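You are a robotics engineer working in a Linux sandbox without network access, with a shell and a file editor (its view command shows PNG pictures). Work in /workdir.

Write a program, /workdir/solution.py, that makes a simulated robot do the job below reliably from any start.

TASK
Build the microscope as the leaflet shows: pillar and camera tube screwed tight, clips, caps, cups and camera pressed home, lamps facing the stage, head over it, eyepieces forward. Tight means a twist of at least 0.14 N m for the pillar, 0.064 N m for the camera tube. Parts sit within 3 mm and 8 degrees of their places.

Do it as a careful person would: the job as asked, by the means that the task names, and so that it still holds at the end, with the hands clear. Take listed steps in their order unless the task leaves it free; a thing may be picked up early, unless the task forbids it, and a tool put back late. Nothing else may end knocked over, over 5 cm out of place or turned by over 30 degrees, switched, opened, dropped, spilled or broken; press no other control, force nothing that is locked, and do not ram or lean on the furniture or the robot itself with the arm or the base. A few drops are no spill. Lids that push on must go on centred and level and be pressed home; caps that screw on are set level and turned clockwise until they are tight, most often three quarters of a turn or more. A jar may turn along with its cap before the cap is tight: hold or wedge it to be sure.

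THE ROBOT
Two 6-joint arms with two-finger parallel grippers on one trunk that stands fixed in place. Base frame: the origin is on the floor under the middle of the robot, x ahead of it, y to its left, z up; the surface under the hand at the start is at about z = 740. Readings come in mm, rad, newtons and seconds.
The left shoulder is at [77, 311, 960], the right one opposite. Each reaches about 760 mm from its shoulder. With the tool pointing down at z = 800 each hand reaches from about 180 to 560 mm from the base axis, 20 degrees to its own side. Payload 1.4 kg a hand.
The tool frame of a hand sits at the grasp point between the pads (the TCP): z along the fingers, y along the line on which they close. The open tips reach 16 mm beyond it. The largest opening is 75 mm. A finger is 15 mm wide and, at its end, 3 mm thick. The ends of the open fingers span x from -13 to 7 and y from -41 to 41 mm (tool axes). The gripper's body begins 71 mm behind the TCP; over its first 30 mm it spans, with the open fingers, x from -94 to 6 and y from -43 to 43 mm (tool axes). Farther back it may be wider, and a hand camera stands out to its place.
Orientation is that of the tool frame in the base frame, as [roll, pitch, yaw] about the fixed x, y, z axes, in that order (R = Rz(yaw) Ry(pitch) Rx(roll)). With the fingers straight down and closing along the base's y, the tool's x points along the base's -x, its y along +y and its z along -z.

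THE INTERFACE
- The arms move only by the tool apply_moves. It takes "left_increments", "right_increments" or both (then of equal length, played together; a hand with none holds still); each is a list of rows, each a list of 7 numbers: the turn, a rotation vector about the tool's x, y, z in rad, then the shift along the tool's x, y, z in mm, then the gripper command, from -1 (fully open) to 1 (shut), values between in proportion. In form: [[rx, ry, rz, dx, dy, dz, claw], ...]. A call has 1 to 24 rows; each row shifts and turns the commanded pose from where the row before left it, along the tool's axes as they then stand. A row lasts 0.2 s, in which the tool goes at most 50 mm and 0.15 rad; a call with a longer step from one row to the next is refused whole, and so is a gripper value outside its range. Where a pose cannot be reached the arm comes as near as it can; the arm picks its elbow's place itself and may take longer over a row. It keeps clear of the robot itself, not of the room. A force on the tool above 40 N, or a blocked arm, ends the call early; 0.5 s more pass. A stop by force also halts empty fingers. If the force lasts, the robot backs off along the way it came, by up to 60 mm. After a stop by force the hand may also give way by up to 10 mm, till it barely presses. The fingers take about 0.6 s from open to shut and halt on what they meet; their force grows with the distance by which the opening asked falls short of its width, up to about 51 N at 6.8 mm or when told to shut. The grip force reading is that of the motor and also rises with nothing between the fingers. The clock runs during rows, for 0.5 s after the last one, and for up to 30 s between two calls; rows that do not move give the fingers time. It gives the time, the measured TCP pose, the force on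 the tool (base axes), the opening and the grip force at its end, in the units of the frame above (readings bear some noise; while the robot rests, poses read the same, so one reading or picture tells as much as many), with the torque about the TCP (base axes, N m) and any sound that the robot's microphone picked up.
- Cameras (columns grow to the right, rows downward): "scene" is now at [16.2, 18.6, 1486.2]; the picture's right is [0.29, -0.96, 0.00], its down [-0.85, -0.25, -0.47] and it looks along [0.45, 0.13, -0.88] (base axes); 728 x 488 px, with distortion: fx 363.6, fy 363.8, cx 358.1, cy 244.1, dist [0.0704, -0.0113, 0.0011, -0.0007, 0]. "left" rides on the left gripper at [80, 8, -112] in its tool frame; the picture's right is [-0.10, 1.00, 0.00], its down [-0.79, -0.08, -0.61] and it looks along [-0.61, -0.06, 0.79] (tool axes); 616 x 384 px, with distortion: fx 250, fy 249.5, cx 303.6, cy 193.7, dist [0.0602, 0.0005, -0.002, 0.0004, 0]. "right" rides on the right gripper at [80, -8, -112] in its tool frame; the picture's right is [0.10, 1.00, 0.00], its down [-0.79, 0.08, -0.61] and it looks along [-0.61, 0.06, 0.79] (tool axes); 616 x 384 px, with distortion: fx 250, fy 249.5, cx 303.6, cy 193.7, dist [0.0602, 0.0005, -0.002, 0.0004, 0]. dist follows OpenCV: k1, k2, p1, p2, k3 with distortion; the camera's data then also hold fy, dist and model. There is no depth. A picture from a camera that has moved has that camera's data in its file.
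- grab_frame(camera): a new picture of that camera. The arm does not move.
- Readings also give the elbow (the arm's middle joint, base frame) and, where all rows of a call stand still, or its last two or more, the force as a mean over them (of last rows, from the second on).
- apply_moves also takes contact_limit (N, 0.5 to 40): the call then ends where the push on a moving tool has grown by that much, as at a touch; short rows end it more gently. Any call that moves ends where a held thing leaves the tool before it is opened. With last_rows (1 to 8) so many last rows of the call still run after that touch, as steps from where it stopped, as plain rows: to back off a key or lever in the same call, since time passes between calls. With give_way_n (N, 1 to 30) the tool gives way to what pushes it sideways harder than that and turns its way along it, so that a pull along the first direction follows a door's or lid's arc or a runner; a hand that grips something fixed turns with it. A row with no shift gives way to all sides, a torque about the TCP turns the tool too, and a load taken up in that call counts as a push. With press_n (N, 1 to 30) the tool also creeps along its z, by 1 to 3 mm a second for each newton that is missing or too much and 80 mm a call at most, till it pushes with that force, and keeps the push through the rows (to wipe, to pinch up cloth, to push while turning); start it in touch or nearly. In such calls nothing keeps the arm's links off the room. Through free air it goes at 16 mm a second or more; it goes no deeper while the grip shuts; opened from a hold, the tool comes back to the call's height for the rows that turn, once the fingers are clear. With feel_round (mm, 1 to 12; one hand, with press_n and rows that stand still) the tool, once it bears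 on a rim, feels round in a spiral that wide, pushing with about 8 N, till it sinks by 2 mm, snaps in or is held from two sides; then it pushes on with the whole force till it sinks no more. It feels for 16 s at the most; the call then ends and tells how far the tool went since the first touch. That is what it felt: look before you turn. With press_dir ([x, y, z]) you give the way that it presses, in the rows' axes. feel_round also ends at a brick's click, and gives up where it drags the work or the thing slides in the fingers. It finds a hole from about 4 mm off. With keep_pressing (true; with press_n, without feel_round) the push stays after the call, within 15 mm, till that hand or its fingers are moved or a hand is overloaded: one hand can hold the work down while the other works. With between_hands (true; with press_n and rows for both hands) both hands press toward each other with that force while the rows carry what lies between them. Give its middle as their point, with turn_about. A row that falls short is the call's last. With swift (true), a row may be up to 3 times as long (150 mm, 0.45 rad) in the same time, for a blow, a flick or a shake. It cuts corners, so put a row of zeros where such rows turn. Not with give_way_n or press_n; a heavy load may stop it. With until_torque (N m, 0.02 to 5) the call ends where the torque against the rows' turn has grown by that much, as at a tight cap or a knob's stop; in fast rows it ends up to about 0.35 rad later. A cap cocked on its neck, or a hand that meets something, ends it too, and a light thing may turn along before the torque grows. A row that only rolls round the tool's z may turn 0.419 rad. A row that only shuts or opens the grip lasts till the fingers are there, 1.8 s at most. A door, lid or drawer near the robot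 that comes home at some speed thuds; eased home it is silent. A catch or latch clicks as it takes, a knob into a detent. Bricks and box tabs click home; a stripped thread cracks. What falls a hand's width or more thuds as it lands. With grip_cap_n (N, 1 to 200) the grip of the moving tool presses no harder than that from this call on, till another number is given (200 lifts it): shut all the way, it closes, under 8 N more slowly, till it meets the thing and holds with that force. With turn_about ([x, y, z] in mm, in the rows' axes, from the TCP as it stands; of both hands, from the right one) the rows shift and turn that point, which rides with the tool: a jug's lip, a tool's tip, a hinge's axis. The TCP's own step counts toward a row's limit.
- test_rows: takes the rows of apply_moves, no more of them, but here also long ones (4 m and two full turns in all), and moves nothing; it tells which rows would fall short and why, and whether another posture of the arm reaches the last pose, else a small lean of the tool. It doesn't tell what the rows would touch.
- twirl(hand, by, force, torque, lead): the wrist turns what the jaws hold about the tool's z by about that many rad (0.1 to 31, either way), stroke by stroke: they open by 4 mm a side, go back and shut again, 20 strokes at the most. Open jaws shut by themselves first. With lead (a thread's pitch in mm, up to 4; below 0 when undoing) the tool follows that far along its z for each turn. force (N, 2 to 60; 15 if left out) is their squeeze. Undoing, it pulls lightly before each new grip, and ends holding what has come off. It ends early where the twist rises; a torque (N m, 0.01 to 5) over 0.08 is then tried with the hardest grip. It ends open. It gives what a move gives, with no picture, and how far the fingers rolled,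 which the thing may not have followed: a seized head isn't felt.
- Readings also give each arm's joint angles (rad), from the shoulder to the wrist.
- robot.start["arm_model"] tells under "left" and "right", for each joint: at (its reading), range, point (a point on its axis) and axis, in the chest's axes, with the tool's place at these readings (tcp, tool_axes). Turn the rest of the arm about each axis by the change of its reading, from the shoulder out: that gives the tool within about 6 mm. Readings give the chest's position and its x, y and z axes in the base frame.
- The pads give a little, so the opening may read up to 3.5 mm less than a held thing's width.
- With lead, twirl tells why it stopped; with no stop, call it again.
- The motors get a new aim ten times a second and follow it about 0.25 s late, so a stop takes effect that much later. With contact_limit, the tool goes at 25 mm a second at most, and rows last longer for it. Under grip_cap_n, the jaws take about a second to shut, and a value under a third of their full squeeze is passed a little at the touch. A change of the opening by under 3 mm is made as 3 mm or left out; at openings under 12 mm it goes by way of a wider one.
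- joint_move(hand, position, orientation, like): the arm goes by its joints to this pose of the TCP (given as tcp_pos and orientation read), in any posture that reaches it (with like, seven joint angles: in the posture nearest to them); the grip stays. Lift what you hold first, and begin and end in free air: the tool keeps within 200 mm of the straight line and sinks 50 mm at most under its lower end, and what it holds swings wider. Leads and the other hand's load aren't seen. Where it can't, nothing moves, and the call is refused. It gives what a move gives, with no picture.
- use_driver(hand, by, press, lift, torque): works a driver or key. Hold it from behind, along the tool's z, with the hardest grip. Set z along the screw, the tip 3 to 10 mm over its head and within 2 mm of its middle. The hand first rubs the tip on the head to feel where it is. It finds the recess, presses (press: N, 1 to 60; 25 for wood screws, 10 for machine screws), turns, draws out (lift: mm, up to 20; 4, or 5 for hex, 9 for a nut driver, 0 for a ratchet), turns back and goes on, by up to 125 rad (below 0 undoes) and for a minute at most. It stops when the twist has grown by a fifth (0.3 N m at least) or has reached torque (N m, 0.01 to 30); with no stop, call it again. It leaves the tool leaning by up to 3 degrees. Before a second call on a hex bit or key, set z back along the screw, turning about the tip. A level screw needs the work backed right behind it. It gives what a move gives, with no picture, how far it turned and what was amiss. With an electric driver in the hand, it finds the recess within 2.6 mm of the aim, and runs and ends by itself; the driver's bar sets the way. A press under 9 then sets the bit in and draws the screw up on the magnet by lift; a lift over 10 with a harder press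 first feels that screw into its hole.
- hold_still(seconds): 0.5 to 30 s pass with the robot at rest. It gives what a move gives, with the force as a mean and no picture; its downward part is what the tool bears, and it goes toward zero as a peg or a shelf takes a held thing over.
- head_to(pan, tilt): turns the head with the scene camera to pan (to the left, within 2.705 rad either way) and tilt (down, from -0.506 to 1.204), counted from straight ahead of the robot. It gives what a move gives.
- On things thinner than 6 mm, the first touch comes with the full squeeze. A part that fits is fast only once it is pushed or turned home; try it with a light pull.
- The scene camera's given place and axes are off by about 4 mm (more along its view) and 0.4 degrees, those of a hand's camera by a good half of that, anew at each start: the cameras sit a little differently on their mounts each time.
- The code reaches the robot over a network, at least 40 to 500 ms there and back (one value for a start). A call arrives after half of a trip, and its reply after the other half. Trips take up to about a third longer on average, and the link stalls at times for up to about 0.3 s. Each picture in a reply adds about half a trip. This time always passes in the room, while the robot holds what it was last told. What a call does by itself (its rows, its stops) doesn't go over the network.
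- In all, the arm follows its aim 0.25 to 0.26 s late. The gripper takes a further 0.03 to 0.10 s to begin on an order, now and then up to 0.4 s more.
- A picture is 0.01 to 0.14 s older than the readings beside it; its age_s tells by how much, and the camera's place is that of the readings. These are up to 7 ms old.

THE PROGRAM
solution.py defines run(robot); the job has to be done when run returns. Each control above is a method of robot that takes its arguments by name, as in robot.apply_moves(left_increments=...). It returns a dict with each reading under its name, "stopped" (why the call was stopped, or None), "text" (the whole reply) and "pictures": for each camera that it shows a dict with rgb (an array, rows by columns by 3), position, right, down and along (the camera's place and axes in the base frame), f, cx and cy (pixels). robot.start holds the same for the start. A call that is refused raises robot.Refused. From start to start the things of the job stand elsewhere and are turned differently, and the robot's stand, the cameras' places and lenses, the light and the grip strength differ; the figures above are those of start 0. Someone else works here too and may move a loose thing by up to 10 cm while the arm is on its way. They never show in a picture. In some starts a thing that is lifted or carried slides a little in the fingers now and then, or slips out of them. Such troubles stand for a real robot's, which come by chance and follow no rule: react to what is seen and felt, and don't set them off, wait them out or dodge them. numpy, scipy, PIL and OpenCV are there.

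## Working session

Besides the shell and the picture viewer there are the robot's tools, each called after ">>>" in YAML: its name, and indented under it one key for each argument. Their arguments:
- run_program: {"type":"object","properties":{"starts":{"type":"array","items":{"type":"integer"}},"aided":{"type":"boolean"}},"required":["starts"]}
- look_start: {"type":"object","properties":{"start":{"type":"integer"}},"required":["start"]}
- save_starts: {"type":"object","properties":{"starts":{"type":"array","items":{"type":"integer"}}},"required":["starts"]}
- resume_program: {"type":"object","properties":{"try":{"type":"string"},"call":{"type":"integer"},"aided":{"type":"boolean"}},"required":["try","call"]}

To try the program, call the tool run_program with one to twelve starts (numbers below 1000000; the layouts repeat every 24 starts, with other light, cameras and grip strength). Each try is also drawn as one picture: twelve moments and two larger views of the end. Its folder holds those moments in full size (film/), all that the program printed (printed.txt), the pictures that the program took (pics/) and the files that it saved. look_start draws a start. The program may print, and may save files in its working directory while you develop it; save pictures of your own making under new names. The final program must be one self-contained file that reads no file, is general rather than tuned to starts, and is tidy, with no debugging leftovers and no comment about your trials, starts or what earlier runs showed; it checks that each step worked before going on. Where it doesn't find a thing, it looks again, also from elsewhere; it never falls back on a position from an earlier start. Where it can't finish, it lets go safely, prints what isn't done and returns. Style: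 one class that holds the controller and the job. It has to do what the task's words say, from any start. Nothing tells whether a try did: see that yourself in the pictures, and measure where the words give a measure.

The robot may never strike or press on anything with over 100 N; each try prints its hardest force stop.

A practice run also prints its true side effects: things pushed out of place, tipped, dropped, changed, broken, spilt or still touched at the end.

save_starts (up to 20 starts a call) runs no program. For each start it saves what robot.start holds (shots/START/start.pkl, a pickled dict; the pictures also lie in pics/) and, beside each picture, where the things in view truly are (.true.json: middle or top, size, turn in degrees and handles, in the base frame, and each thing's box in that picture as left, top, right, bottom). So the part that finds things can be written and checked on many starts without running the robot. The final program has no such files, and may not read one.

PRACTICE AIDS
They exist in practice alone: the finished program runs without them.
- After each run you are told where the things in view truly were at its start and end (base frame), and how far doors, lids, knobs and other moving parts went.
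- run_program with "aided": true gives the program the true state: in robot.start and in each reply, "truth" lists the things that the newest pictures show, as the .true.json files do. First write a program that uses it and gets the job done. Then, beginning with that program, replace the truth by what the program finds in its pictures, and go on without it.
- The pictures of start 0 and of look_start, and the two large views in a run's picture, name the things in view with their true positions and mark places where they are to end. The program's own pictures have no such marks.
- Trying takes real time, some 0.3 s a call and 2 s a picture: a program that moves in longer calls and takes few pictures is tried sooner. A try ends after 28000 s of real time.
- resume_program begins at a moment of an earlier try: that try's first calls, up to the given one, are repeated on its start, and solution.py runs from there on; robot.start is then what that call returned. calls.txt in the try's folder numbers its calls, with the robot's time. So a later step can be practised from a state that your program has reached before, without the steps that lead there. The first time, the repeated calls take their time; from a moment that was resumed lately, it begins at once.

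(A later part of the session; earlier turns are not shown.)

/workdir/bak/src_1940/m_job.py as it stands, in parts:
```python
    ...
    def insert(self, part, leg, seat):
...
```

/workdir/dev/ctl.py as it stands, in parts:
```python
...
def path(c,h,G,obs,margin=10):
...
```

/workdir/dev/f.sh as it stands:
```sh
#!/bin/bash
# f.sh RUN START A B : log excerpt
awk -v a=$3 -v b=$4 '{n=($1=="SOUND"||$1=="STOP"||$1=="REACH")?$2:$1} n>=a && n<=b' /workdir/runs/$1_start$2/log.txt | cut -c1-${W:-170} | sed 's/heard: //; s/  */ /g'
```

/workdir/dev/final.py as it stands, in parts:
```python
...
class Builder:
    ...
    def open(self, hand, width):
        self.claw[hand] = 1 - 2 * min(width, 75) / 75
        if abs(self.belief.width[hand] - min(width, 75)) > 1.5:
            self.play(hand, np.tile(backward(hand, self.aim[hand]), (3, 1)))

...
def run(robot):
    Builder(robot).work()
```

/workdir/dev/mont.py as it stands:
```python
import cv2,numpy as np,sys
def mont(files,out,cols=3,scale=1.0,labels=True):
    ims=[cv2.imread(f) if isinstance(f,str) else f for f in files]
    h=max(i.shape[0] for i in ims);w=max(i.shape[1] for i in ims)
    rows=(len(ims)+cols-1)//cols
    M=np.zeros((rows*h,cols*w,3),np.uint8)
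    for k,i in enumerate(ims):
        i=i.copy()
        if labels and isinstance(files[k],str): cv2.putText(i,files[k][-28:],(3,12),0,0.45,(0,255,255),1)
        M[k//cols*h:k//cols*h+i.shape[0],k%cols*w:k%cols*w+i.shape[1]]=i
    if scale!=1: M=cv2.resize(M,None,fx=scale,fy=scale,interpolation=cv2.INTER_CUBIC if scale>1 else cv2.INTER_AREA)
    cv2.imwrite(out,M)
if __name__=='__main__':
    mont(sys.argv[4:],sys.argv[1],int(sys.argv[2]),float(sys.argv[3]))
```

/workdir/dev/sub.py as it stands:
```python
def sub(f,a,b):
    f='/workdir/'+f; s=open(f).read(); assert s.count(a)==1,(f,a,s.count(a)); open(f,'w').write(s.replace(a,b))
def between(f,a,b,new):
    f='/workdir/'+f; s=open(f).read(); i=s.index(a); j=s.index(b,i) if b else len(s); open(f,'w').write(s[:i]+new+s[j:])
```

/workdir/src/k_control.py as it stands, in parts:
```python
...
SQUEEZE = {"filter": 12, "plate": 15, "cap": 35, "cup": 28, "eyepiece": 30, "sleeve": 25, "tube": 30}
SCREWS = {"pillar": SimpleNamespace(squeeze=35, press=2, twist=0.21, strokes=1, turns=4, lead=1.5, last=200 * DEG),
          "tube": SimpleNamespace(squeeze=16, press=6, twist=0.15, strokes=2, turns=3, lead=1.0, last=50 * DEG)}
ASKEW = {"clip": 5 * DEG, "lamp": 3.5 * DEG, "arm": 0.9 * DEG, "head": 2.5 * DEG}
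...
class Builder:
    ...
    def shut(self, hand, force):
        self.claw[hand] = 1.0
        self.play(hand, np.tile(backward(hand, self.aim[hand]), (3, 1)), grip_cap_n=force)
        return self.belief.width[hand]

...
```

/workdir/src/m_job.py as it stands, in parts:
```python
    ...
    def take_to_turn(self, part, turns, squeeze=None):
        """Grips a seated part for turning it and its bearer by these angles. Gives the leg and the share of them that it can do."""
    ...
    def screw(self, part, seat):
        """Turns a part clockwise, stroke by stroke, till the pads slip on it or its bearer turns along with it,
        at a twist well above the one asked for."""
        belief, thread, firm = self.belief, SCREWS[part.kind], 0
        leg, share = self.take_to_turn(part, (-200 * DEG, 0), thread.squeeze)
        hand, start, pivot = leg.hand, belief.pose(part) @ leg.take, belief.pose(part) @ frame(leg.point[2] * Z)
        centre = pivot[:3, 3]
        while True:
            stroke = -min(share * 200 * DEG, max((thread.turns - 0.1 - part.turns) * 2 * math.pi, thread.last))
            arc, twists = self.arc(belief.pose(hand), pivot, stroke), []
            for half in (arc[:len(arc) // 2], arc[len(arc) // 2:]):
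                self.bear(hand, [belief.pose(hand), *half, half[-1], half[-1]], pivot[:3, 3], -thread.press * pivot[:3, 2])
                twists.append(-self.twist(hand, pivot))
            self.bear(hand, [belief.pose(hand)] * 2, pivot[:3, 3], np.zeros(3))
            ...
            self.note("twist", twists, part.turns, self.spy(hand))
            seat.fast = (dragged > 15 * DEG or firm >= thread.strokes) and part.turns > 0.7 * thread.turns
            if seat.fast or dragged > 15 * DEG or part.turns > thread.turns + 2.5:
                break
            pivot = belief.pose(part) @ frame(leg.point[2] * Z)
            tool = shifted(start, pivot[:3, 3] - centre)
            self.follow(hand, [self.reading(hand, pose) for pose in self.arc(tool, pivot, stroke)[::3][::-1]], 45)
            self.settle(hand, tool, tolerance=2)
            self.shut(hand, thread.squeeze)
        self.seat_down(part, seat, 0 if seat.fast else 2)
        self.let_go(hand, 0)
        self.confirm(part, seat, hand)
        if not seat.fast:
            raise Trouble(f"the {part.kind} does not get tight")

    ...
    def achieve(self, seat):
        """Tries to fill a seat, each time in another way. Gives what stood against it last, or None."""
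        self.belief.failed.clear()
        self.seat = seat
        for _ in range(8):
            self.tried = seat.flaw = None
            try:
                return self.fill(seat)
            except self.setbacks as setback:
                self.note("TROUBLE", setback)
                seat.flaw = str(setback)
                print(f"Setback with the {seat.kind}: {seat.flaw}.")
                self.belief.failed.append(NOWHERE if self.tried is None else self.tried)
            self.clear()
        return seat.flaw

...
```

```bash
cd /workdir; cd runs; for r in 048_* 049_*; do echo $r $(awk '/== DONE lamp/{c++} c>=2 && !d && $2=="twist" {a=b; b=$3" "$4" "$5} /== (DONE|FAILED) pillar/{d=1} d&&!e&&$2=="twist"{x=y;y=z;z=$3" "$4" "$5} /== DONE tube/{e=1} END{print "P",a,"|",b,"  T",x,"|",y,"|",z}' $r/log.txt) $(grep SAVED $r/log.txt | tail -1 | awk '{print $NF}'); done; grep -l crack */log.txt; ../dev/f.sh 049 229 1225 1262; ../dev/f.sh 049 221 1360 1470 | grep -v review
```

```text
048_start196 P (0.06 0.26) 4.01 | (0.44 0.23) 4.28 T | | 5083
048_start200 P (0.08 0.20) 4.01 | (0.29 0.15) 4.32 T (0.09 0.02) 2.90 | (0.08 0.13) 3.04 | (0.17 0.16) 3.18 5342
048_start202 P (0.02 0.39) 4.01 | (0.31 0.25) 4.32 T (0.05 0.09) 2.78 | (0.08 0.08) 2.92 | (0.13 0.18) 3.06 4720
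048_start203 P (0.22 0.20) 4.28 | (0.30 0.19) 4.61 T (0.07 0.05) 2.90 | (0.15 0.13) 3.04 | (0.21 0.10) 3.18 4381
048_start204 P (0.18 0.10) 5.19 | (0.26 0.18) 5.56 T (0.09 0.02) 2.88 | (0.05 0.15) 3.02 | (0.10 0.13) 3.16 4668
048_start206 P (0.10 0.22) 4.01 | (0.23 0.26) 4.32 T (0.08 0.06) 2.90 | (0.10 0.14) 3.04 | (0.14 0.14) 3.18 4748
048_start207 P (0.22 0.14) 4.28 | (0.26 0.23) 4.61 T (0.07 0.10) 2.94 | (0.06 0.16) 3.08 | (0.15 0.17) 3.22 5134
048_start208 P (0.02 0.37) 4.01 | (0.31 0.34) 4.32 T | | 5409
048_start210 P (0.10 0.22) 4.01 | (0.30 0.22) 4.32 T (0.08 0.09) 2.90 | (0.10 0.19) 3.04 | (0.13 0.21) 3.18 5134
048_start211 P (0.05 0.03) 3.91 | (0.25 0.33) 4.30 T (0.04 0.02) 2.92 | (0.11 0.09) 3.06 | (0.13 0.13) 3.19 5283
048_start213 P (0.21 0.16) 4.28 | (0.21 0.24) 4.61 T (0.05 0.06) 2.80 | (0.08 0.09) 2.94 | (0.12 0.16) 3.08 4667
048_start214 P (0.24 0.07) 4.55 | (0.22 0.22) 4.90 T (0.06 0.08) 2.94 | (0.07 0.16) 3.08 | (0.11 0.23) 3.22 4638
049_start216 P (0.04 0.07) 3.85 | (0.25 0.22) 4.20 T (0.07 0.10) 3.04 | (0.09 0.06) 3.18 | (0.13 0.12) 3.32 5811
049_start217 P (0.08 0.05) 3.85 | (0.39 0.34) 4.20 T (0.07 0.05) 2.90 | (0.09 0.19) 3.04 | (0.12 0.17) 3.18 3787
049_start218 P (0.07 0.16) 3.95 | (0.27 0.23) 4.28 T (0.07 0.03) 2.90 | (0.12 0.11) 3.04 | (0.13 0.16) 3.18 3735
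049_start219 P (0.06 0.02) 3.85 | (0.29 0.21) 4.20 T (0.07 -0.01) 2.88 | (0.07 0.11) 3.02 | (0.12 0.19) 3.16 3889
049_start220 P (0.02 0.02) 3.74 | (0.06 0.38) 4.01 T (0.05 0.08) 2.30 | (0.04 0.04) 2.59 | (0.06 0.26) 2.88 4398
049_start221 P (0.02 0.29) 4.03 | (0.17 0.27) 4.32 T (0.05 0.03) 2.88 | (0.08 0.19) 3.02 | (0.14 0.17) 3.16 3908
049_start222 P (0.22 0.15) 4.94 | (0.27 0.18) 5.27 T (0.07 0.03) 2.78 | (0.08 0.04) 2.92 | (0.12 0.14) 3.06 4300
049_start223 P (0.04 0.14) 3.95 | (0.23 0.22) 4.28 T (0.07 0.06) 2.90 | (0.04 0.09) 3.04 | (0.11 0.15) 3.18 4183
049_start225 P (0.05 0.15) 4.07 | (0.33 0.18) 4.44 T (0.03 0.11) 2.92 | (0.06 0.12) 3.06 | (0.10 0.12) 3.19 3983
049_start229 P (0.13 0.11) 8.27 | (0.23 0.19) 8.52 T (0.06 0.06) 2.88 | (0.13 0.21) 3.02 | (0.13 0.13) 3.16 4285
049_start232 P (0.03 0.30) 4.01 | (0.33 0.30) 4.32 T (0.10 0.03) 2.80 | (0.09 0.10) 2.94 | (0.15 0.18) 3.08 4535
049_start233 P (0.15 0.19) 6.58 | (0.24 0.19) 6.93 T (0.03 0.04) 2.90 | (0.04 0.12) 3.04 | (0.13 0.15) 3.18 3927
1229 review scene (0.82)
1230 review right (0.79)
1232 review right (0.76)
1236 grasp tube [0.1 -0.6 -0.5|0.0 -0.1 0.1] 28.90 30.00
1238 review right (0.81)
1238 held 0.81 28.90
1241 review scene (None)
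1242 review right (0.81)
1242 held 0.81 28.90
1248 down [1.6 2.2 0.8|0.3 -0.5 0.0]
 STOP 1249 stopped in row 2 (right hand): the force on the tool passed its limit at 40 N (the readings are from after the stop); the commanded pose is now the measured 
1249 TROUBLE the right arm stopped: stopped in row 2 (right hand): the force on the tool passed its limit at 40 N (the readings are from after the stop); the commanded po
1253 plan tube 1.05 ((left 74.39))
1258 review scene (None)
1259 review left (0.80)
1261 review left (0.75)
1360 leaned 6.00 [1.1 -2.1 -0.2|-0.1 0.3 -0.1] [-2.5 1.1 6.3]
1361 leaned 9.00 [10.1 -6.5 -0.1|-0.6 -1.4 -0.3] [0.1 0.5 7.1]
1362 leaned 12.00 [14.4 -8.0 -0.9|-1.1 -2.5 -0.2] [-0.7 0.8 6.7]
1363 leaned 15.00 [14.6 -9.6 -0.8|-1.2 -2.5 -0.3] [-2.4 1. 4.3]
1364 leaned 18.00 [21.0 -11.3 -4.7|-1.5 -3.3 -0.3] [-1.2 0.4 6.3]
1365 leaned 21.00 [22.0 -11.6 -5.4|-1.5 -3.3 -0.3] [1. 0.7 5.5]
1366 leaned 24.00 [28.5 -14.2 -10.9|-1.8 -4.0 -0.4] [ 8.8 -1.7 3.5]
1367 leaned 4 [16.7 -10.9 -3.0|-1.4 -2.2 -0.4] [ 1.2 0.6 -0.8]
1369 confirm camera 0.83 [0. 0.1 1.9] tilt 0.41 yaw 1.56
1369 TROUBLE the camera has not snapped in
1371 stamp left 52.50
1384 leaned 3 [2.2 0.9 0.1|-0.2 -0.0 0.1] [0.6 0.2 4.1]
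1385 leaned 6.00 [5.6 -0.4 -0.3|-0.3 -1.1 -0.0] [1.8 0.1 7.7]
1386 leaned 9.00 [7.5 -0.6 -0.6|-0.4 -1.7 -0.0] [-2.8 0.9 7.4]
1387 leaned 12.00 [10.7 -0.8 0.5|-0.3 -2.5 0.1] [1.3 0.6 8.3]
1388 leaned 15.00 [14.8 -1.1 -1.4|-0.3 -3.2 -0.0] [-0.6 -0.9 7.3]
1389 leaned 18.00 [15.9 -0.1 -0.8|0.0 -3.6 -0.1] [-1.5 -0.3 7.6]
1390 leaned 21.00 [0.6 26.5 -55.8|5.7 5.4 3.7] [-0.2 2.5 0.7]
 SOUND 1391 thud thud
1391 leaned 4 [-1.2 6.9 -20.4|1.1 2.5 0.6] [-1.4 1.2 -2. ]
1393 confirm camera 0.05 [0. 0. 1.6] tilt 0.00 yaw -4.54
1396 confirm camera 0.14 [0. 0. 1.6] tilt 0.00 yaw -4.54
1396 TROUBLE the camera does not sit in its place
1397 SEARCH False (camera)
1401 MOVED base 0.21 0.36 [-4.3 2.2 -3.9|0.3 0.5 -0.1]
1402 retrace arm 0.26 0.51 [18. 0.]
1409 find camera 1.15 1.10 False False
1409 find camera 0.95 1.10 True False
1416 find camera 1.15 0.93 False False
1416 find camera 0.95 1.11 True True
1416 SEARCHED () MB 398
1416 == SAVED search clock 2556 cpu 220 real 3145
1416 plan camera 5.42 ((left 52.50) (left 59.88))
1430 grasp camera [-0.2 0.7 -0.6|-0.6 0.3 -0.4] 37.20 38.00
1432 retrace arm 0.39 0.39 [0. 0.]
1432 held 0.76 37.20
1435 retrace head 0.17 0.18 [9. 0.]
1435 held 0.76 37.20
1437 down [-3.7 0.8 0.3|0.0 0.8 0.0]
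1440 plan camera 1.62 ((left 60.10))
1451 grasp camera [0.4 -0.1 -0.3|0.3 0.1 -0.1] 37.20 38.00
1453 held 0.71 37.20
1456 held 0.77 37.20
1461 watch (0.74 0.73) (0.75 0.79 0.74 0.78) [-1. -0.4 10.8] 
1465 poised [0. 0.] [0.2 0.0 0.7|0.1 -0.2 -0.0]
1469 dipped 6.20 [0.5 0.9 5.1]
1470 push 3 [-0. 0.8 4.8] [-1.6 -0.5 4.5]
```

```bash
cd /workdir/runs; grep -h inspected 049_start220/log.txt 049_start229/log.txt | cut -c1-200; ../dev/f.sh 049 220 1075 1330 | grep -E "stroke|swivel|confirm|TROUBLE|lowered|rocked|plan" | cut -c1-110 | head -60; grep -c rocked 049_*/log.txt
```

```text
1927 inspected ((head 0.53) (arm -6.69) (lamp 3.96) (lamp -4.64) (clip 0.82) (clip -0.24))
1989 inspected ((head -0.13) (arm 0.26) (lamp 5.14) (lamp -4.11) (clip 0.82) (clip -0.28))
2022 inspected ((head -0.12) (arm 0.31) (lamp 6.76) (lamp -1.44) (clip 0.88) (clip -0.29))
1758 inspected ((head -30.67) (arm 7.32) (lamp 3.64) (lamp -4.29) (clip 0.40) (clip 0.39))
1789 inspected ((head -0.56) (arm 0.77) (lamp 5.34) (lamp -4.76) (clip 0.39) (clip 0.39))
1823 inspected ((head -0.20) (arm 0.81) (lamp 0.93) (lamp -4.71) (clip 0.37) (clip 0.39))
1082 lowered 5.00 [-0. -0.5 75.8] [-2.6 1. 11. ]
1083 lowered 5.00 [ 0.5 -1.1 27.2] [-1.2 1.2 -0.1]
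1084 lowered 5.00 [-0.7 -1. 1. ] [-4.8 1.8 7.9]
1090 confirm arm 0.72 [ 0.2 -0.3 0.4] tilt 0.65 yaw 60.24
1090 stroke arm left [-60.2 0. ] 0.78 75.42 [ 0. -39.4 28. ]
1106 swivel [-46.9 0. ] [-46.9 0. ] -0.31
1110 confirm arm 0.24 [ 0.2 -0.2 0.4] tilt 0.63 yaw 13.35
1113 confirm arm 0.74 [ 0.2 -0.2 0.6] tilt 0.67 yaw 13.16
1113 stroke arm right [-13.2 0. ] 1.00 82.06 [ 0. -0. 34.]
1133 swivel [-13.1 0. ] [-12.8 0. ] -0.11
1137 confirm arm 0.35 [0.1 0. 0.5] tilt 0.69 yaw 0.31
1140 confirm arm 0.77 [ 0. -0.1 0.7] tilt 0.54 yaw -7.97
1140 stroke arm right [8. 0.] 1.00 74.60 [-0. -0. 34.]
1150 swivel [8.1 0. ] [7.4 0. ] 0.09
1151 swivel [8.1 0. ] [8.4 0. ] 0.14
1155 confirm arm 0.25 [-0. -0.1 0.7] tilt 0.50 yaw 0.33
1158 confirm arm 0.72 [-0.1 0.3 0.7] tilt 0.59 yaw -6.73
1158 stroke arm right [6.7 0. ] 1.00 74.49 [-0. -0. 34.]
1168 swivel [6.9 0. ] [7. 0.] 0.10
1172 confirm arm 0.22 [-0.1 0.3 0.7] tilt 0.64 yaw 0.13
1174 confirm arm 0.76 [-0.2 0.4 0.5] tilt 0.35 yaw -6.78
1174 stroke arm right [6.8 0. ] 1.00 74.68 [ 0. -0. 34.]
1186 swivel [6.9 0. ] [6.6 0. ] 0.08
1187 swivel [6.9 0. ] [7. 0.] 0.13
1191 confirm arm 0.23 [-0.2 0.4 0.5] tilt 0.38 yaw 0.07
1194 confirm arm 0.71 [-0.2 0.5 0.4] tilt 0.64 yaw -6.04
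1194 stroke arm right [6. 0.] 1.00 74.36 [ 0. -0. 34.]
1205 swivel [6.2 0. ] [6. 0.] 0.11
1209 confirm arm 0.26 [-0.2 0.5 0.4] tilt 0.66 yaw -0.19
1212 confirm arm 0.76 [-0.2 0.5 0.4] tilt 0.65 yaw -7.18
1212 stroke arm right [7.2 0. ] 1.00 74.33 [ 0. -0. 34.]
1223 swivel [7.3 0. ] [6.9 0. ] 0.10
1224 swivel [7.3 0. ] [7.5 0. ] 0.11
1228 confirm arm 0.26 [-0.2 0.5 0.4] tilt 0.67 yaw 0.20
1231 confirm arm 0.77 [-0.2 0.5 0.4] tilt 0.53 yaw -5.11
1231 stroke arm right [5.1 0. ] 1.00 74.46 [ 0. -0. 34.]
1243 swivel [5.3 0. ] [4.8 0. ] 0.13
1244 swivel [5.3 0. ] [5.6 0. ] 0.09
1248 confirm arm 0.23 [-0.2 0.4 0.4] tilt 0.60 yaw 0.29
1252 confirm arm 0.73 [-0.2 0.5 0.5] tilt 0.60 yaw -6.31
1252 TROUBLE the arm does not face the right way
1254 stroke arm right [6.3 0. ] 1.00 81.85 [ 0. 0. 34.]
1270 swivel [6.5 0. ] [5.9 0. ] 0.09
1271 swivel [6.5 0. ] [6.5 0. ] 0.14
1275 confirm arm 0.39 [-0.2 0.5 0.6] tilt 0.62 yaw 0.05
1279 confirm arm 0.69 [-0.2 0.5 0.5] tilt 0.66 yaw -5.55
1279 stroke arm right [5.6 0. ] 1.00 81.83 [ 0. 0. 34.]
1288 swivel [5.7 0. ] [5.8 0. ] 0.09
1292 confirm arm 0.41 [-0.2 0.5 0.5] tilt 0.74 yaw 0.06
1292 plan cap 3.27 ((right 52.29))
1327 confirm cap None [0. 0. 0.] tilt 0.00 yaw 0.00
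049_start216/log.txt:0
049_start217/log.txt:0
049_start218/log.txt:0
049_start219/log.txt:0
049_start220/log.txt:0
049_start221/log.txt:0
049_start222/log.txt:0
049_start223/log.txt:0
049_start225/log.txt:0
049_start229/log.txt:0
049_start232/log.txt:0
049_start233/log.txt:0
```

```bash
cd /workdir/dev; ./f.sh 049 220 540 842 | grep -E "stroke|swivel|confirm|==" | cut -c1-110; ./f.sh 049 229 560 706 | grep -E "stroke|swivel|confirm|==" | cut -c1-110; ls ../runs/049_start220/ | head -5; ls ../runs/049_start220/film; python - <<'EOF'
from sub import *
sub('src/k_control.py','SimpleNamespace(squeeze=35, press=2,','SimpleNamespace(squeeze=35, hardest=50, press=2,')
sub('src/k_control.py','SimpleNamespace(squeeze=16, press=6,','SimpleNamespace(squeeze=16, hardest=16, press=6,')
sub('src/m_job.py','''        at a twist well above the one asked for."""
        belief, thread, firm = self.belief, SCREWS[part.kind], 0
        leg, share = self.take_to_turn(part, (-200 * DEG, 0), thread.squeeze)
''','''        at a twist well above the one asked for. If the pads slip sooner, they squeeze harder."""
        belief, thread, firm = self.belief, SCREWS[part.kind], 0

        def squeeze():
            return thread.hardest if part.turns > thread.turns + 0.5 else thread.squeeze

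        leg, share = self.take_to_turn(part, (-200 * DEG, 0), squeeze())
''')
sub('src/m_job.py','self.shut(hand, thread.squeeze)','self.shut(hand, squeeze())')
sub('src/m_job.py','''        self.seat = seat
        for _ in range(8):
''','''        self.seat, told = seat, set()
        for _ in range(8):
''')
sub('src/m_job.py','''                print(f"Setback with the {seat.kind}: {seat.flaw}.")
''','''                if seat.flaw not in told:
                    print(f"Setback with the {seat.kind}: {seat.flaw}.")
                told.add(seat.flaw)
''')
EOF
```

```text
579 confirm lamp 0.81 [-0.3 -0.4 0.5] tilt 4.32 yaw 142.31
579 stroke lamp right [-142.3 0. ] 0.21 67.49 [ 0. -26.6 52.6]
600 swivel [-30. 0.] [-29.5 0. ] -0.04
604 confirm lamp 0.84 [-0.2 0.3 -0. ] tilt 3.66 yaw 111.39
607 confirm lamp 0.79 [-0.5 0.8 -0.1] tilt 3.25 yaw 114.82
607 stroke lamp left [-114.8 0. ] 0.50 67.46 [ -0. -26.6 52.6]
621 swivel [-57.4 0. ] [-57.4 0. ] 0.09
625 confirm lamp 0.85 [-0.9 0.8 -0.1] tilt 4.22 yaw 56.24
627 confirm lamp 0.83 [-0.9 0.9 -0.1] tilt 4.32 yaw 55.93
627 stroke lamp left [-55.9 0. ] 0.62 58.99 [ -0. -26.6 52.6]
651 swivel [-35. 0.] [-34.4 0. ] -0.13
657 confirm lamp 0.59 [-1.1 0.9 0.2] tilt 5.58 yaw 21.44
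661 confirm lamp 0.84 [-0.9 1. 0.2] tilt 4.77 yaw 27.08
661 stroke lamp left [-27.1 0. ] 1.00 63.71 [ -0. -26.6 52.6]
680 swivel [-27.1 0. ] [-27. 0.] -0.15
684 confirm lamp 0.82 [-0.7 1.7 0.2] tilt 5.10 yaw -1.93
687 confirm lamp 0.82 [-0.2 1.7 0.1] tilt 5.24 yaw 1.30
687 == DONE lamp 
687 == SAVED lamp clock 1241 cpu 141 real 1608
794 confirm lamp 0.77 [ 0.5 -0.1 -0.6] tilt 2.64 yaw -32.70
794 stroke lamp left [32.7 0. ] 1.00 49.67 [ 0. 0. 13.5]
813 swivel [32.7 0. ] [32.5 0. ] 0.12
817 confirm lamp 0.78 [ 0.7 1.3 -0.6] tilt 4.53 yaw 0.35
820 confirm lamp 0.75 [ 0.1 1.4 -0.6] tilt 4.90 yaw -3.80
820 stroke lamp right [3.8 0. ] 1.00 47.70 [ 0. -0. 13.5]
833 swivel [5.9 0. ] [5.6 0. ] 0.05
837 confirm lamp 0.85 [-0.2 1.4 -0.6] tilt 4.91 yaw -2.11
840 confirm lamp 0.78 [ 0. 1.3 -0.6] tilt 4.27 yaw 0.39
840 == DONE lamp 
840 == SAVED lamp clock 1514 cpu 169 real 1902
568 confirm clip [-0.1 0. -0. ] yaw -0.87
568 == DONE clip 
568 == SAVED clip clock 1155 cpu 112 real 1409
646 confirm lamp 0.82 [ 0.1 0.9 -0. ] tilt 3.74 yaw -2.22
646 == DONE lamp 
646 == SAVED lamp clock 1298 cpu 131 real 1577
687 confirm lamp 0.81 [ 0.2 0.1 -0. ] tilt 1.74 yaw -30.58
689 confirm lamp 0.84 [ 0.5 0.3 -0.2] tilt 3.00 yaw -36.21
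689 stroke lamp left [36.2 0. ] 1.00 40.68 [ -0. -26.6 52.6]
702 swivel [36.5 0. ] [36.6 0. ] -0.06
706 confirm lamp 0.86 [ 0.4 0.9 -0. ] tilt 4.55 yaw -2.68
706 == DONE lamp 
706 == SAVED lamp clock 1417 cpu 146 real 1704
calls.txt
film
film.png
joints.txt
log.txt
00_0s.png
01_338s.png
02_897s.png
03_1360s.png
04_1852s.png
05_2170s.png
06_2522s.png
07_2818s.png
08_2928s.png
09_3101s.png
10_3316s.png
11_3627s.png
```

View /workdir/runs/049_start220/film.png

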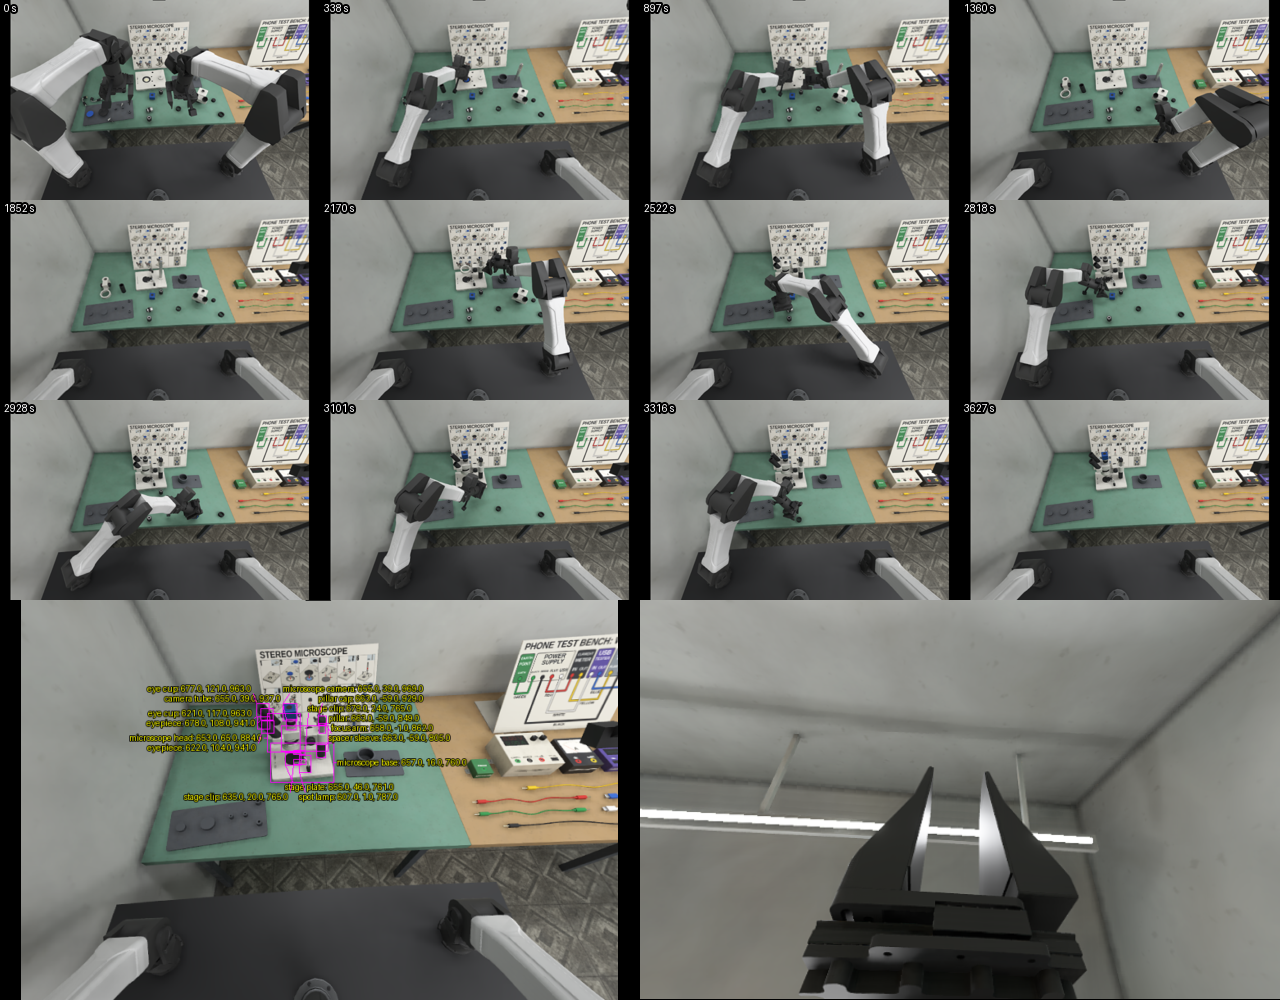

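```bash
cd /workdir/dev; python build.py; sed -n 1,30p final.py; grep -n -i -E "print\(|open\(|pickle|truth|debug|trial|start [0-9]|earlier|TODO|spy|note" final.py; grep -n "^class " final.py; tail -22 final.py; python -m pyflakes final.py 2>&1 | head; grep -n "#" final.py | cut -c1-170
```

```text
3246 lines; longest 154 False False
import contextlib
import functools
import itertools
import math
import re
from types import SimpleNamespace

import cv2
import numpy as np
from scipy.ndimage import map_coordinates, maximum_filter, minimum_filter, uniform_filter1d
from scipy.sparse.csgraph import dijkstra
from scipy.spatial import ConvexHull
from scipy.spatial.distance import cdist
from scipy.spatial.transform import Rotation

X, Y, Z = np.eye(3)
DEG = math.pi / 180


# ---------------------------------------------------------------- rigid motions (mm, rad)

def unit(v):
    v = np.asarray(v, float)
    return v / np.maximum(np.linalg.norm(v, axis=-1, keepdims=True), 1e-12)


def cross(a, b):
    a, b = np.asarray(a), np.asarray(b)
    return a[..., [1, 2, 0]] * b[..., [2, 0, 1]] - a[..., [2, 0, 1]] * b[..., [1, 2, 0]]

1762:def trials(belief, evidence, rounds, last):
1782:    for fill, pose, free in trials(belief, evidence, 1 if least > 1 or thing.shape.radius > 60 else 2 if least > 0.9 else 5, thing.last):
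2140:    def open(self, hand, width):
2150:        self.open(hand, width)
2493:        self.open(hand, self.belief.width[hand] + spare + 1)
2982:            self.open(hand, leg.width + max(leg.spare, 10))
3189:                    print(f"Setback with the {seat.kind}: {seat.flaw}.")
3240:            print(f"Not done: the {seat.kind} on the {seat.on}: {seat.flaw}.")
3242:            print("The microscope is built.")
134:class Shape:
396:class Picture:
449:class Edges:
735:class Thing:
747:class Belief:
1007:class Grips:
1069:class Seat:
1124:class Space:
1250:class Stop:
1271:class Leg:
1549:class View:
1634:class Stencil:
1659:class Evidence:
1884:class Trouble(Exception):
1888:class Builder:
                seat.parent = bearers[i % len(bearers)]
                self.achieve(seat)
                if seat.part is None:
                    return
            if step[0].kind == "tube":
                self.achieve(seat.parent.seat)
        self.square_up()

    def work(self):
        """Builds the microscope, clears the hands and tells what is not done."""
        with contextlib.suppress(*self.setbacks):
            self.build()
        self.clear()
        undone = [seat for step in self.steps for seat in step if seat.flaw]
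        for seat in undone:
            print(f"Not done: the {seat.kind} on the {seat.on}: {seat.flaw}.")
        if not undone:
            print("The microscope is built.")


def run(robot):
    Builder(robot).work()
python3.13: No module named pyflakes
20:# ---------------------------------------------------------------- rigid motions (mm, rad)
106:# ---------------------------------------------------------------- shapes made of turned and flat-sided pieces
290:# ---------------------------------------------------------------- the kit
385:# ---------------------------------------------------------------- pictures and the edges in them
581:# ---------------------------------------------------------------- the arms' build
712:# ---------------------------------------------------------------- what is known of the arms and the things
959:# ---------------------------------------------------------------- how the parts are held, and where they go
1115:# ---------------------------------------------------------------- free room, and the ways through it
1495:# ---------------------------------------------------------------- finding things
1497:# For each material, against the mat: mean and deviation of the logs of brightness, redness and blueness.
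1864:# ---------------------------------------------------------------- the controller and the job
1900:    # ------------------------------------------------------------ moving the arms
2161:    # ------------------------------------------------------------ looking
2422:    # ------------------------------------------------------------ taking and leaving parts
2556:    # ------------------------------------------------------------ putting parts in
2940:    # ------------------------------------------------------------ turning parts in their seats
3094:    # ------------------------------------------------------------ the job
```

```bash
cd /workdir/dev; cat lib.py | head -20; n=$(grep -E "== SAVED lamp" ../runs/049_start218/log.txt | sed -n 2p | cut -d' ' -f1); echo $n; SAY="TROUBLE,twist" timeout 250 python mock.py 049_start218 $n 's=b.steps[4][0]; s.parent=b.belief.of("base")[0]; b.twist=lambda *a: -0.1-0.15*(b.belief.of("pillar")[0].turns>4.9); sh=b.shut; b.shut=lambda h,f:(print("shut",f),sh(h,f))[1]; b.build=lambda: b.achieve(s)' | grep -v "^Not done" | tr '\n' ';' | cut -c1-1200
```

```text
import glob,pickle,json,sys,time
_src=''.join(open(f).read() for f in sorted(glob.glob('/workdir/src/[a-z]_*.py')))
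open('/workdir/tmp/_all.py','w').write(_src)
exec(compile(_src,'/workdir/tmp/_all.py','exec'))
np.set_printoptions(precision=2,suppress=True,linewidth=200)
from mont import mont
def overlay(pic,camera,scene,idx=None,zoom=3,box=None,flip=True,size=None,alledges=False):
    pts=[]
    for i in (range(len(scene)) if idx is None else idx):
        if alledges:
            sh,po=scene[i]; seen=inverse(camera)@po; p,_,ex=sh.outline(inverse(seen)[:3,3]); p=apply(seen,p[ex]); p=p[p[:,2]>15]
            if len(p):
                far=np.linalg.norm(p,axis=1); p=p[cast(scene,camera,p/far[:,None])[0]>far-1.2]; pts+=[(u,(0,255,255)) for u in pic.project(p)]
            continue
        e=Edges(pic,camera,scene,i)
        if e.count:
            e.measure(3)
            t,w=e.match(np.zeros(e.count),0.9)
            pts+=[(u,(0,255,0) if k>0.5*w0 else (0,0,255)) for u,k,w0 in zip(e.pixels,w,e.weight)]
    if box=='auto':
591
shut 50;shut 35;35 twist [0.1, 0.1] 0.3292181069958847 ;shut 35;42 twist [np.float64(0.1), np.float64(0.1)] 0.6584362139917694 ;shut 35;49 twist [np.float64(0.1), np.float64(0.1)] 0.9876543209876542 ;shut 35;56 twist [np.float64(0.1), np.float64(0.1)] 1.3168724279835389 ;shut 35;63 twist [np.float64(0.1), np.float64(0.1)] 1.6460905349794235 ;shut 35;70 twist [np.float64(0.1), np.float64(0.1)] 1.975308641975308 ;shut 35;77 twist [np.float64(0.1), np.float64(0.1)] 2.3045267489711927 ;shut 35;84 twist [np.float64(0.1), np.float64(0.1)] 2.6337448559670773 ;shut 35;91 twist [np.float64(0.1), np.float64(0.1)] 2.962962962962962 ;shut 35;98 twist [np.float64(0.1), np.float64(0.1)] 3.2921810699588465 ;shut 35;105 twist [np.float64(0.1), np.float64(0.1)] 3.621399176954731 ;shut 35;112 twist [np.float64(0.1), np.float64(0.1)] 3.9506172839506157 ;shut 35;119 twist [np.float64(0.1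), np.float64(0.1)] 4.2798353909465 ;shut 35;126 twist [np.float64(0.1), np.float64(0.1)] 4.609053497942385 ;shut 50;133 twist [np.float64(0.1), np.float64(0.1)] 4.93827160493827 ;shut 50;140 twist [np.float64(0.25), np.float64(0.25)] 5.2674897119341555 ;calls 144 cpu 3.2904770374298096;
```

```bash
cd /workdir/dev; grep -l CRASH ../runs/04[89]_*/log.txt; grep -n "flaw" ../src/g_grips.py; grep -c "candidates" final.py; sed -i 's/\btrials(/candidates(/' ../src/i_finder.py; python - <<'EOF'
from sub import *
sub('src/a_geometry.py','import contextlib\n','''"""Builds a stereo microscope from its kit with two soft arms, guided by the cameras.

A filter keeps the poses of all parts and the errors of the arms and cameras, and corrects them by the edges in each picture.
Grips and ways are planned from that belief. Every step is checked by sight, sound or feel, and tried anew if it has not worked."""

import contextlib
''')
sub('src/a_geometry.py','import math\nimport re\nfrom types import SimpleNamespace\n','import math\nimport os\nimport re\nfrom types import SimpleNamespace\n\nos.environ["OMP_NUM_THREADS"] = os.environ["OPENBLAS_NUM_THREADS"] = "1"  # small matrices are quickest on one thread\n')
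sub('src/m_job.py','def run(robot):\n','def run(robot):\n    cv2.setNumThreads(1)\n')
EOF
python build.py; head -22 final.py; grep -n "def candidates" -A3 final.py | cut -c1-170; cp -r ../src ../bak/src_050; cp final.py ../solution.py; cd ../tmp; python - <<'EOF'
import sys,time,pickle,builtins,ast,symtable
t=time.time(); sys.path.insert(0,'/workdir'); import solution as S; print('import',time.time()-t)
src=open('/workdir/solution.py').read()
def walk(tab):
    for s in tab.get_symbols():
        if s.is_global() and s.is_referenced() and not hasattr(S,s.get_name()) and not hasattr(builtins,s.get_name()): print('undefined',tab.get_name(),s.get_name())
    for c in tab.get_children(): walk(c)
walk(symtable.symtable(src,'s','exec'))
attrs={n.attr for c in ast.parse(src).body if isinstance(c,ast.ClassDef) and c.name=='Builder' for n in ast.walk(c) if isinstance(n,ast.Attribute) and isinstance(n.value,ast.Name) and n.value.id=='self' and isinstance(n.ctx,ast.Load)}
stored={n.attr for n in ast.walk(ast.parse(src)) if isinstance(n,ast.Attribute) and isinstance(n.ctx,ast.Store)}
print('missing attrs',[a for a in attrs if not hasattr(S.Builder,a) and a not in stored])
EOF
rm -rf /workdir/__pycache__; cd /workdir/dev; diff <(cat ../src/[a-z]_*.py) final.py | grep '^[<>]' | grep -v "self.note("
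```

```text
120:        self.parent, self.part, self.fast, self.flaw = None, None, False, "its turn has not come"
0
3255 lines; longest 154 False False
"""Builds a stereo microscope from its kit with two soft arms, guided by the cameras.

A filter keeps the poses of all parts and the errors of the arms and cameras, and corrects them by the edges in each picture.
Grips and ways are planned from that belief. Every step is checked by sight, sound or feel, and tried anew if it has not worked."""

import contextlib
import functools
import itertools
import math
import os
import re
from types import SimpleNamespace

os.environ["OMP_NUM_THREADS"] = os.environ["OPENBLAS_NUM_THREADS"] = "1"  # small matrices are quickest on one thread

import cv2
import numpy as np
from scipy.ndimage import map_coordinates, maximum_filter, minimum_filter, uniform_filter1d
from scipy.sparse.csgraph import dijkstra
from scipy.spatial import ConvexHull
from scipy.spatial.distance import cdist
from scipy.spatial.transform import Rotation
1770:def candidates(belief, evidence, rounds, last):
1771-    """The poses that are worth a close fit, each with its merit so far and whether it is free to tilt.
1772-
1773-    A first round keeps near the thing's last place, if it has one. Each round leaves out the places of those before it."""
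import 0.3841722011566162
undefined top x
undefined top s
undefined top r
undefined top z
undefined top y
undefined top way
undefined top length
undefined top h
undefined top i
undefined top a
undefined top cost
undefined top kind
missing attrs []
<     return merit
<                 merit = find(belief, views, thing, least)
>                 find(belief, views, thing, least)
<         share = self.review(hand, part, *others, wide=wide)
>         self.review(hand, part, *others, wide=wide)
<         shares = [self.fit(part, None, view) for view in views]
>         for view in views:
>             self.fit(part, None, view)
<         leg, share = found
<         self.grasp(part, leg, squeeze)
>         self.grasp(part, found[0], squeeze)
< 
<     def note(self, *words):
<         pass
```

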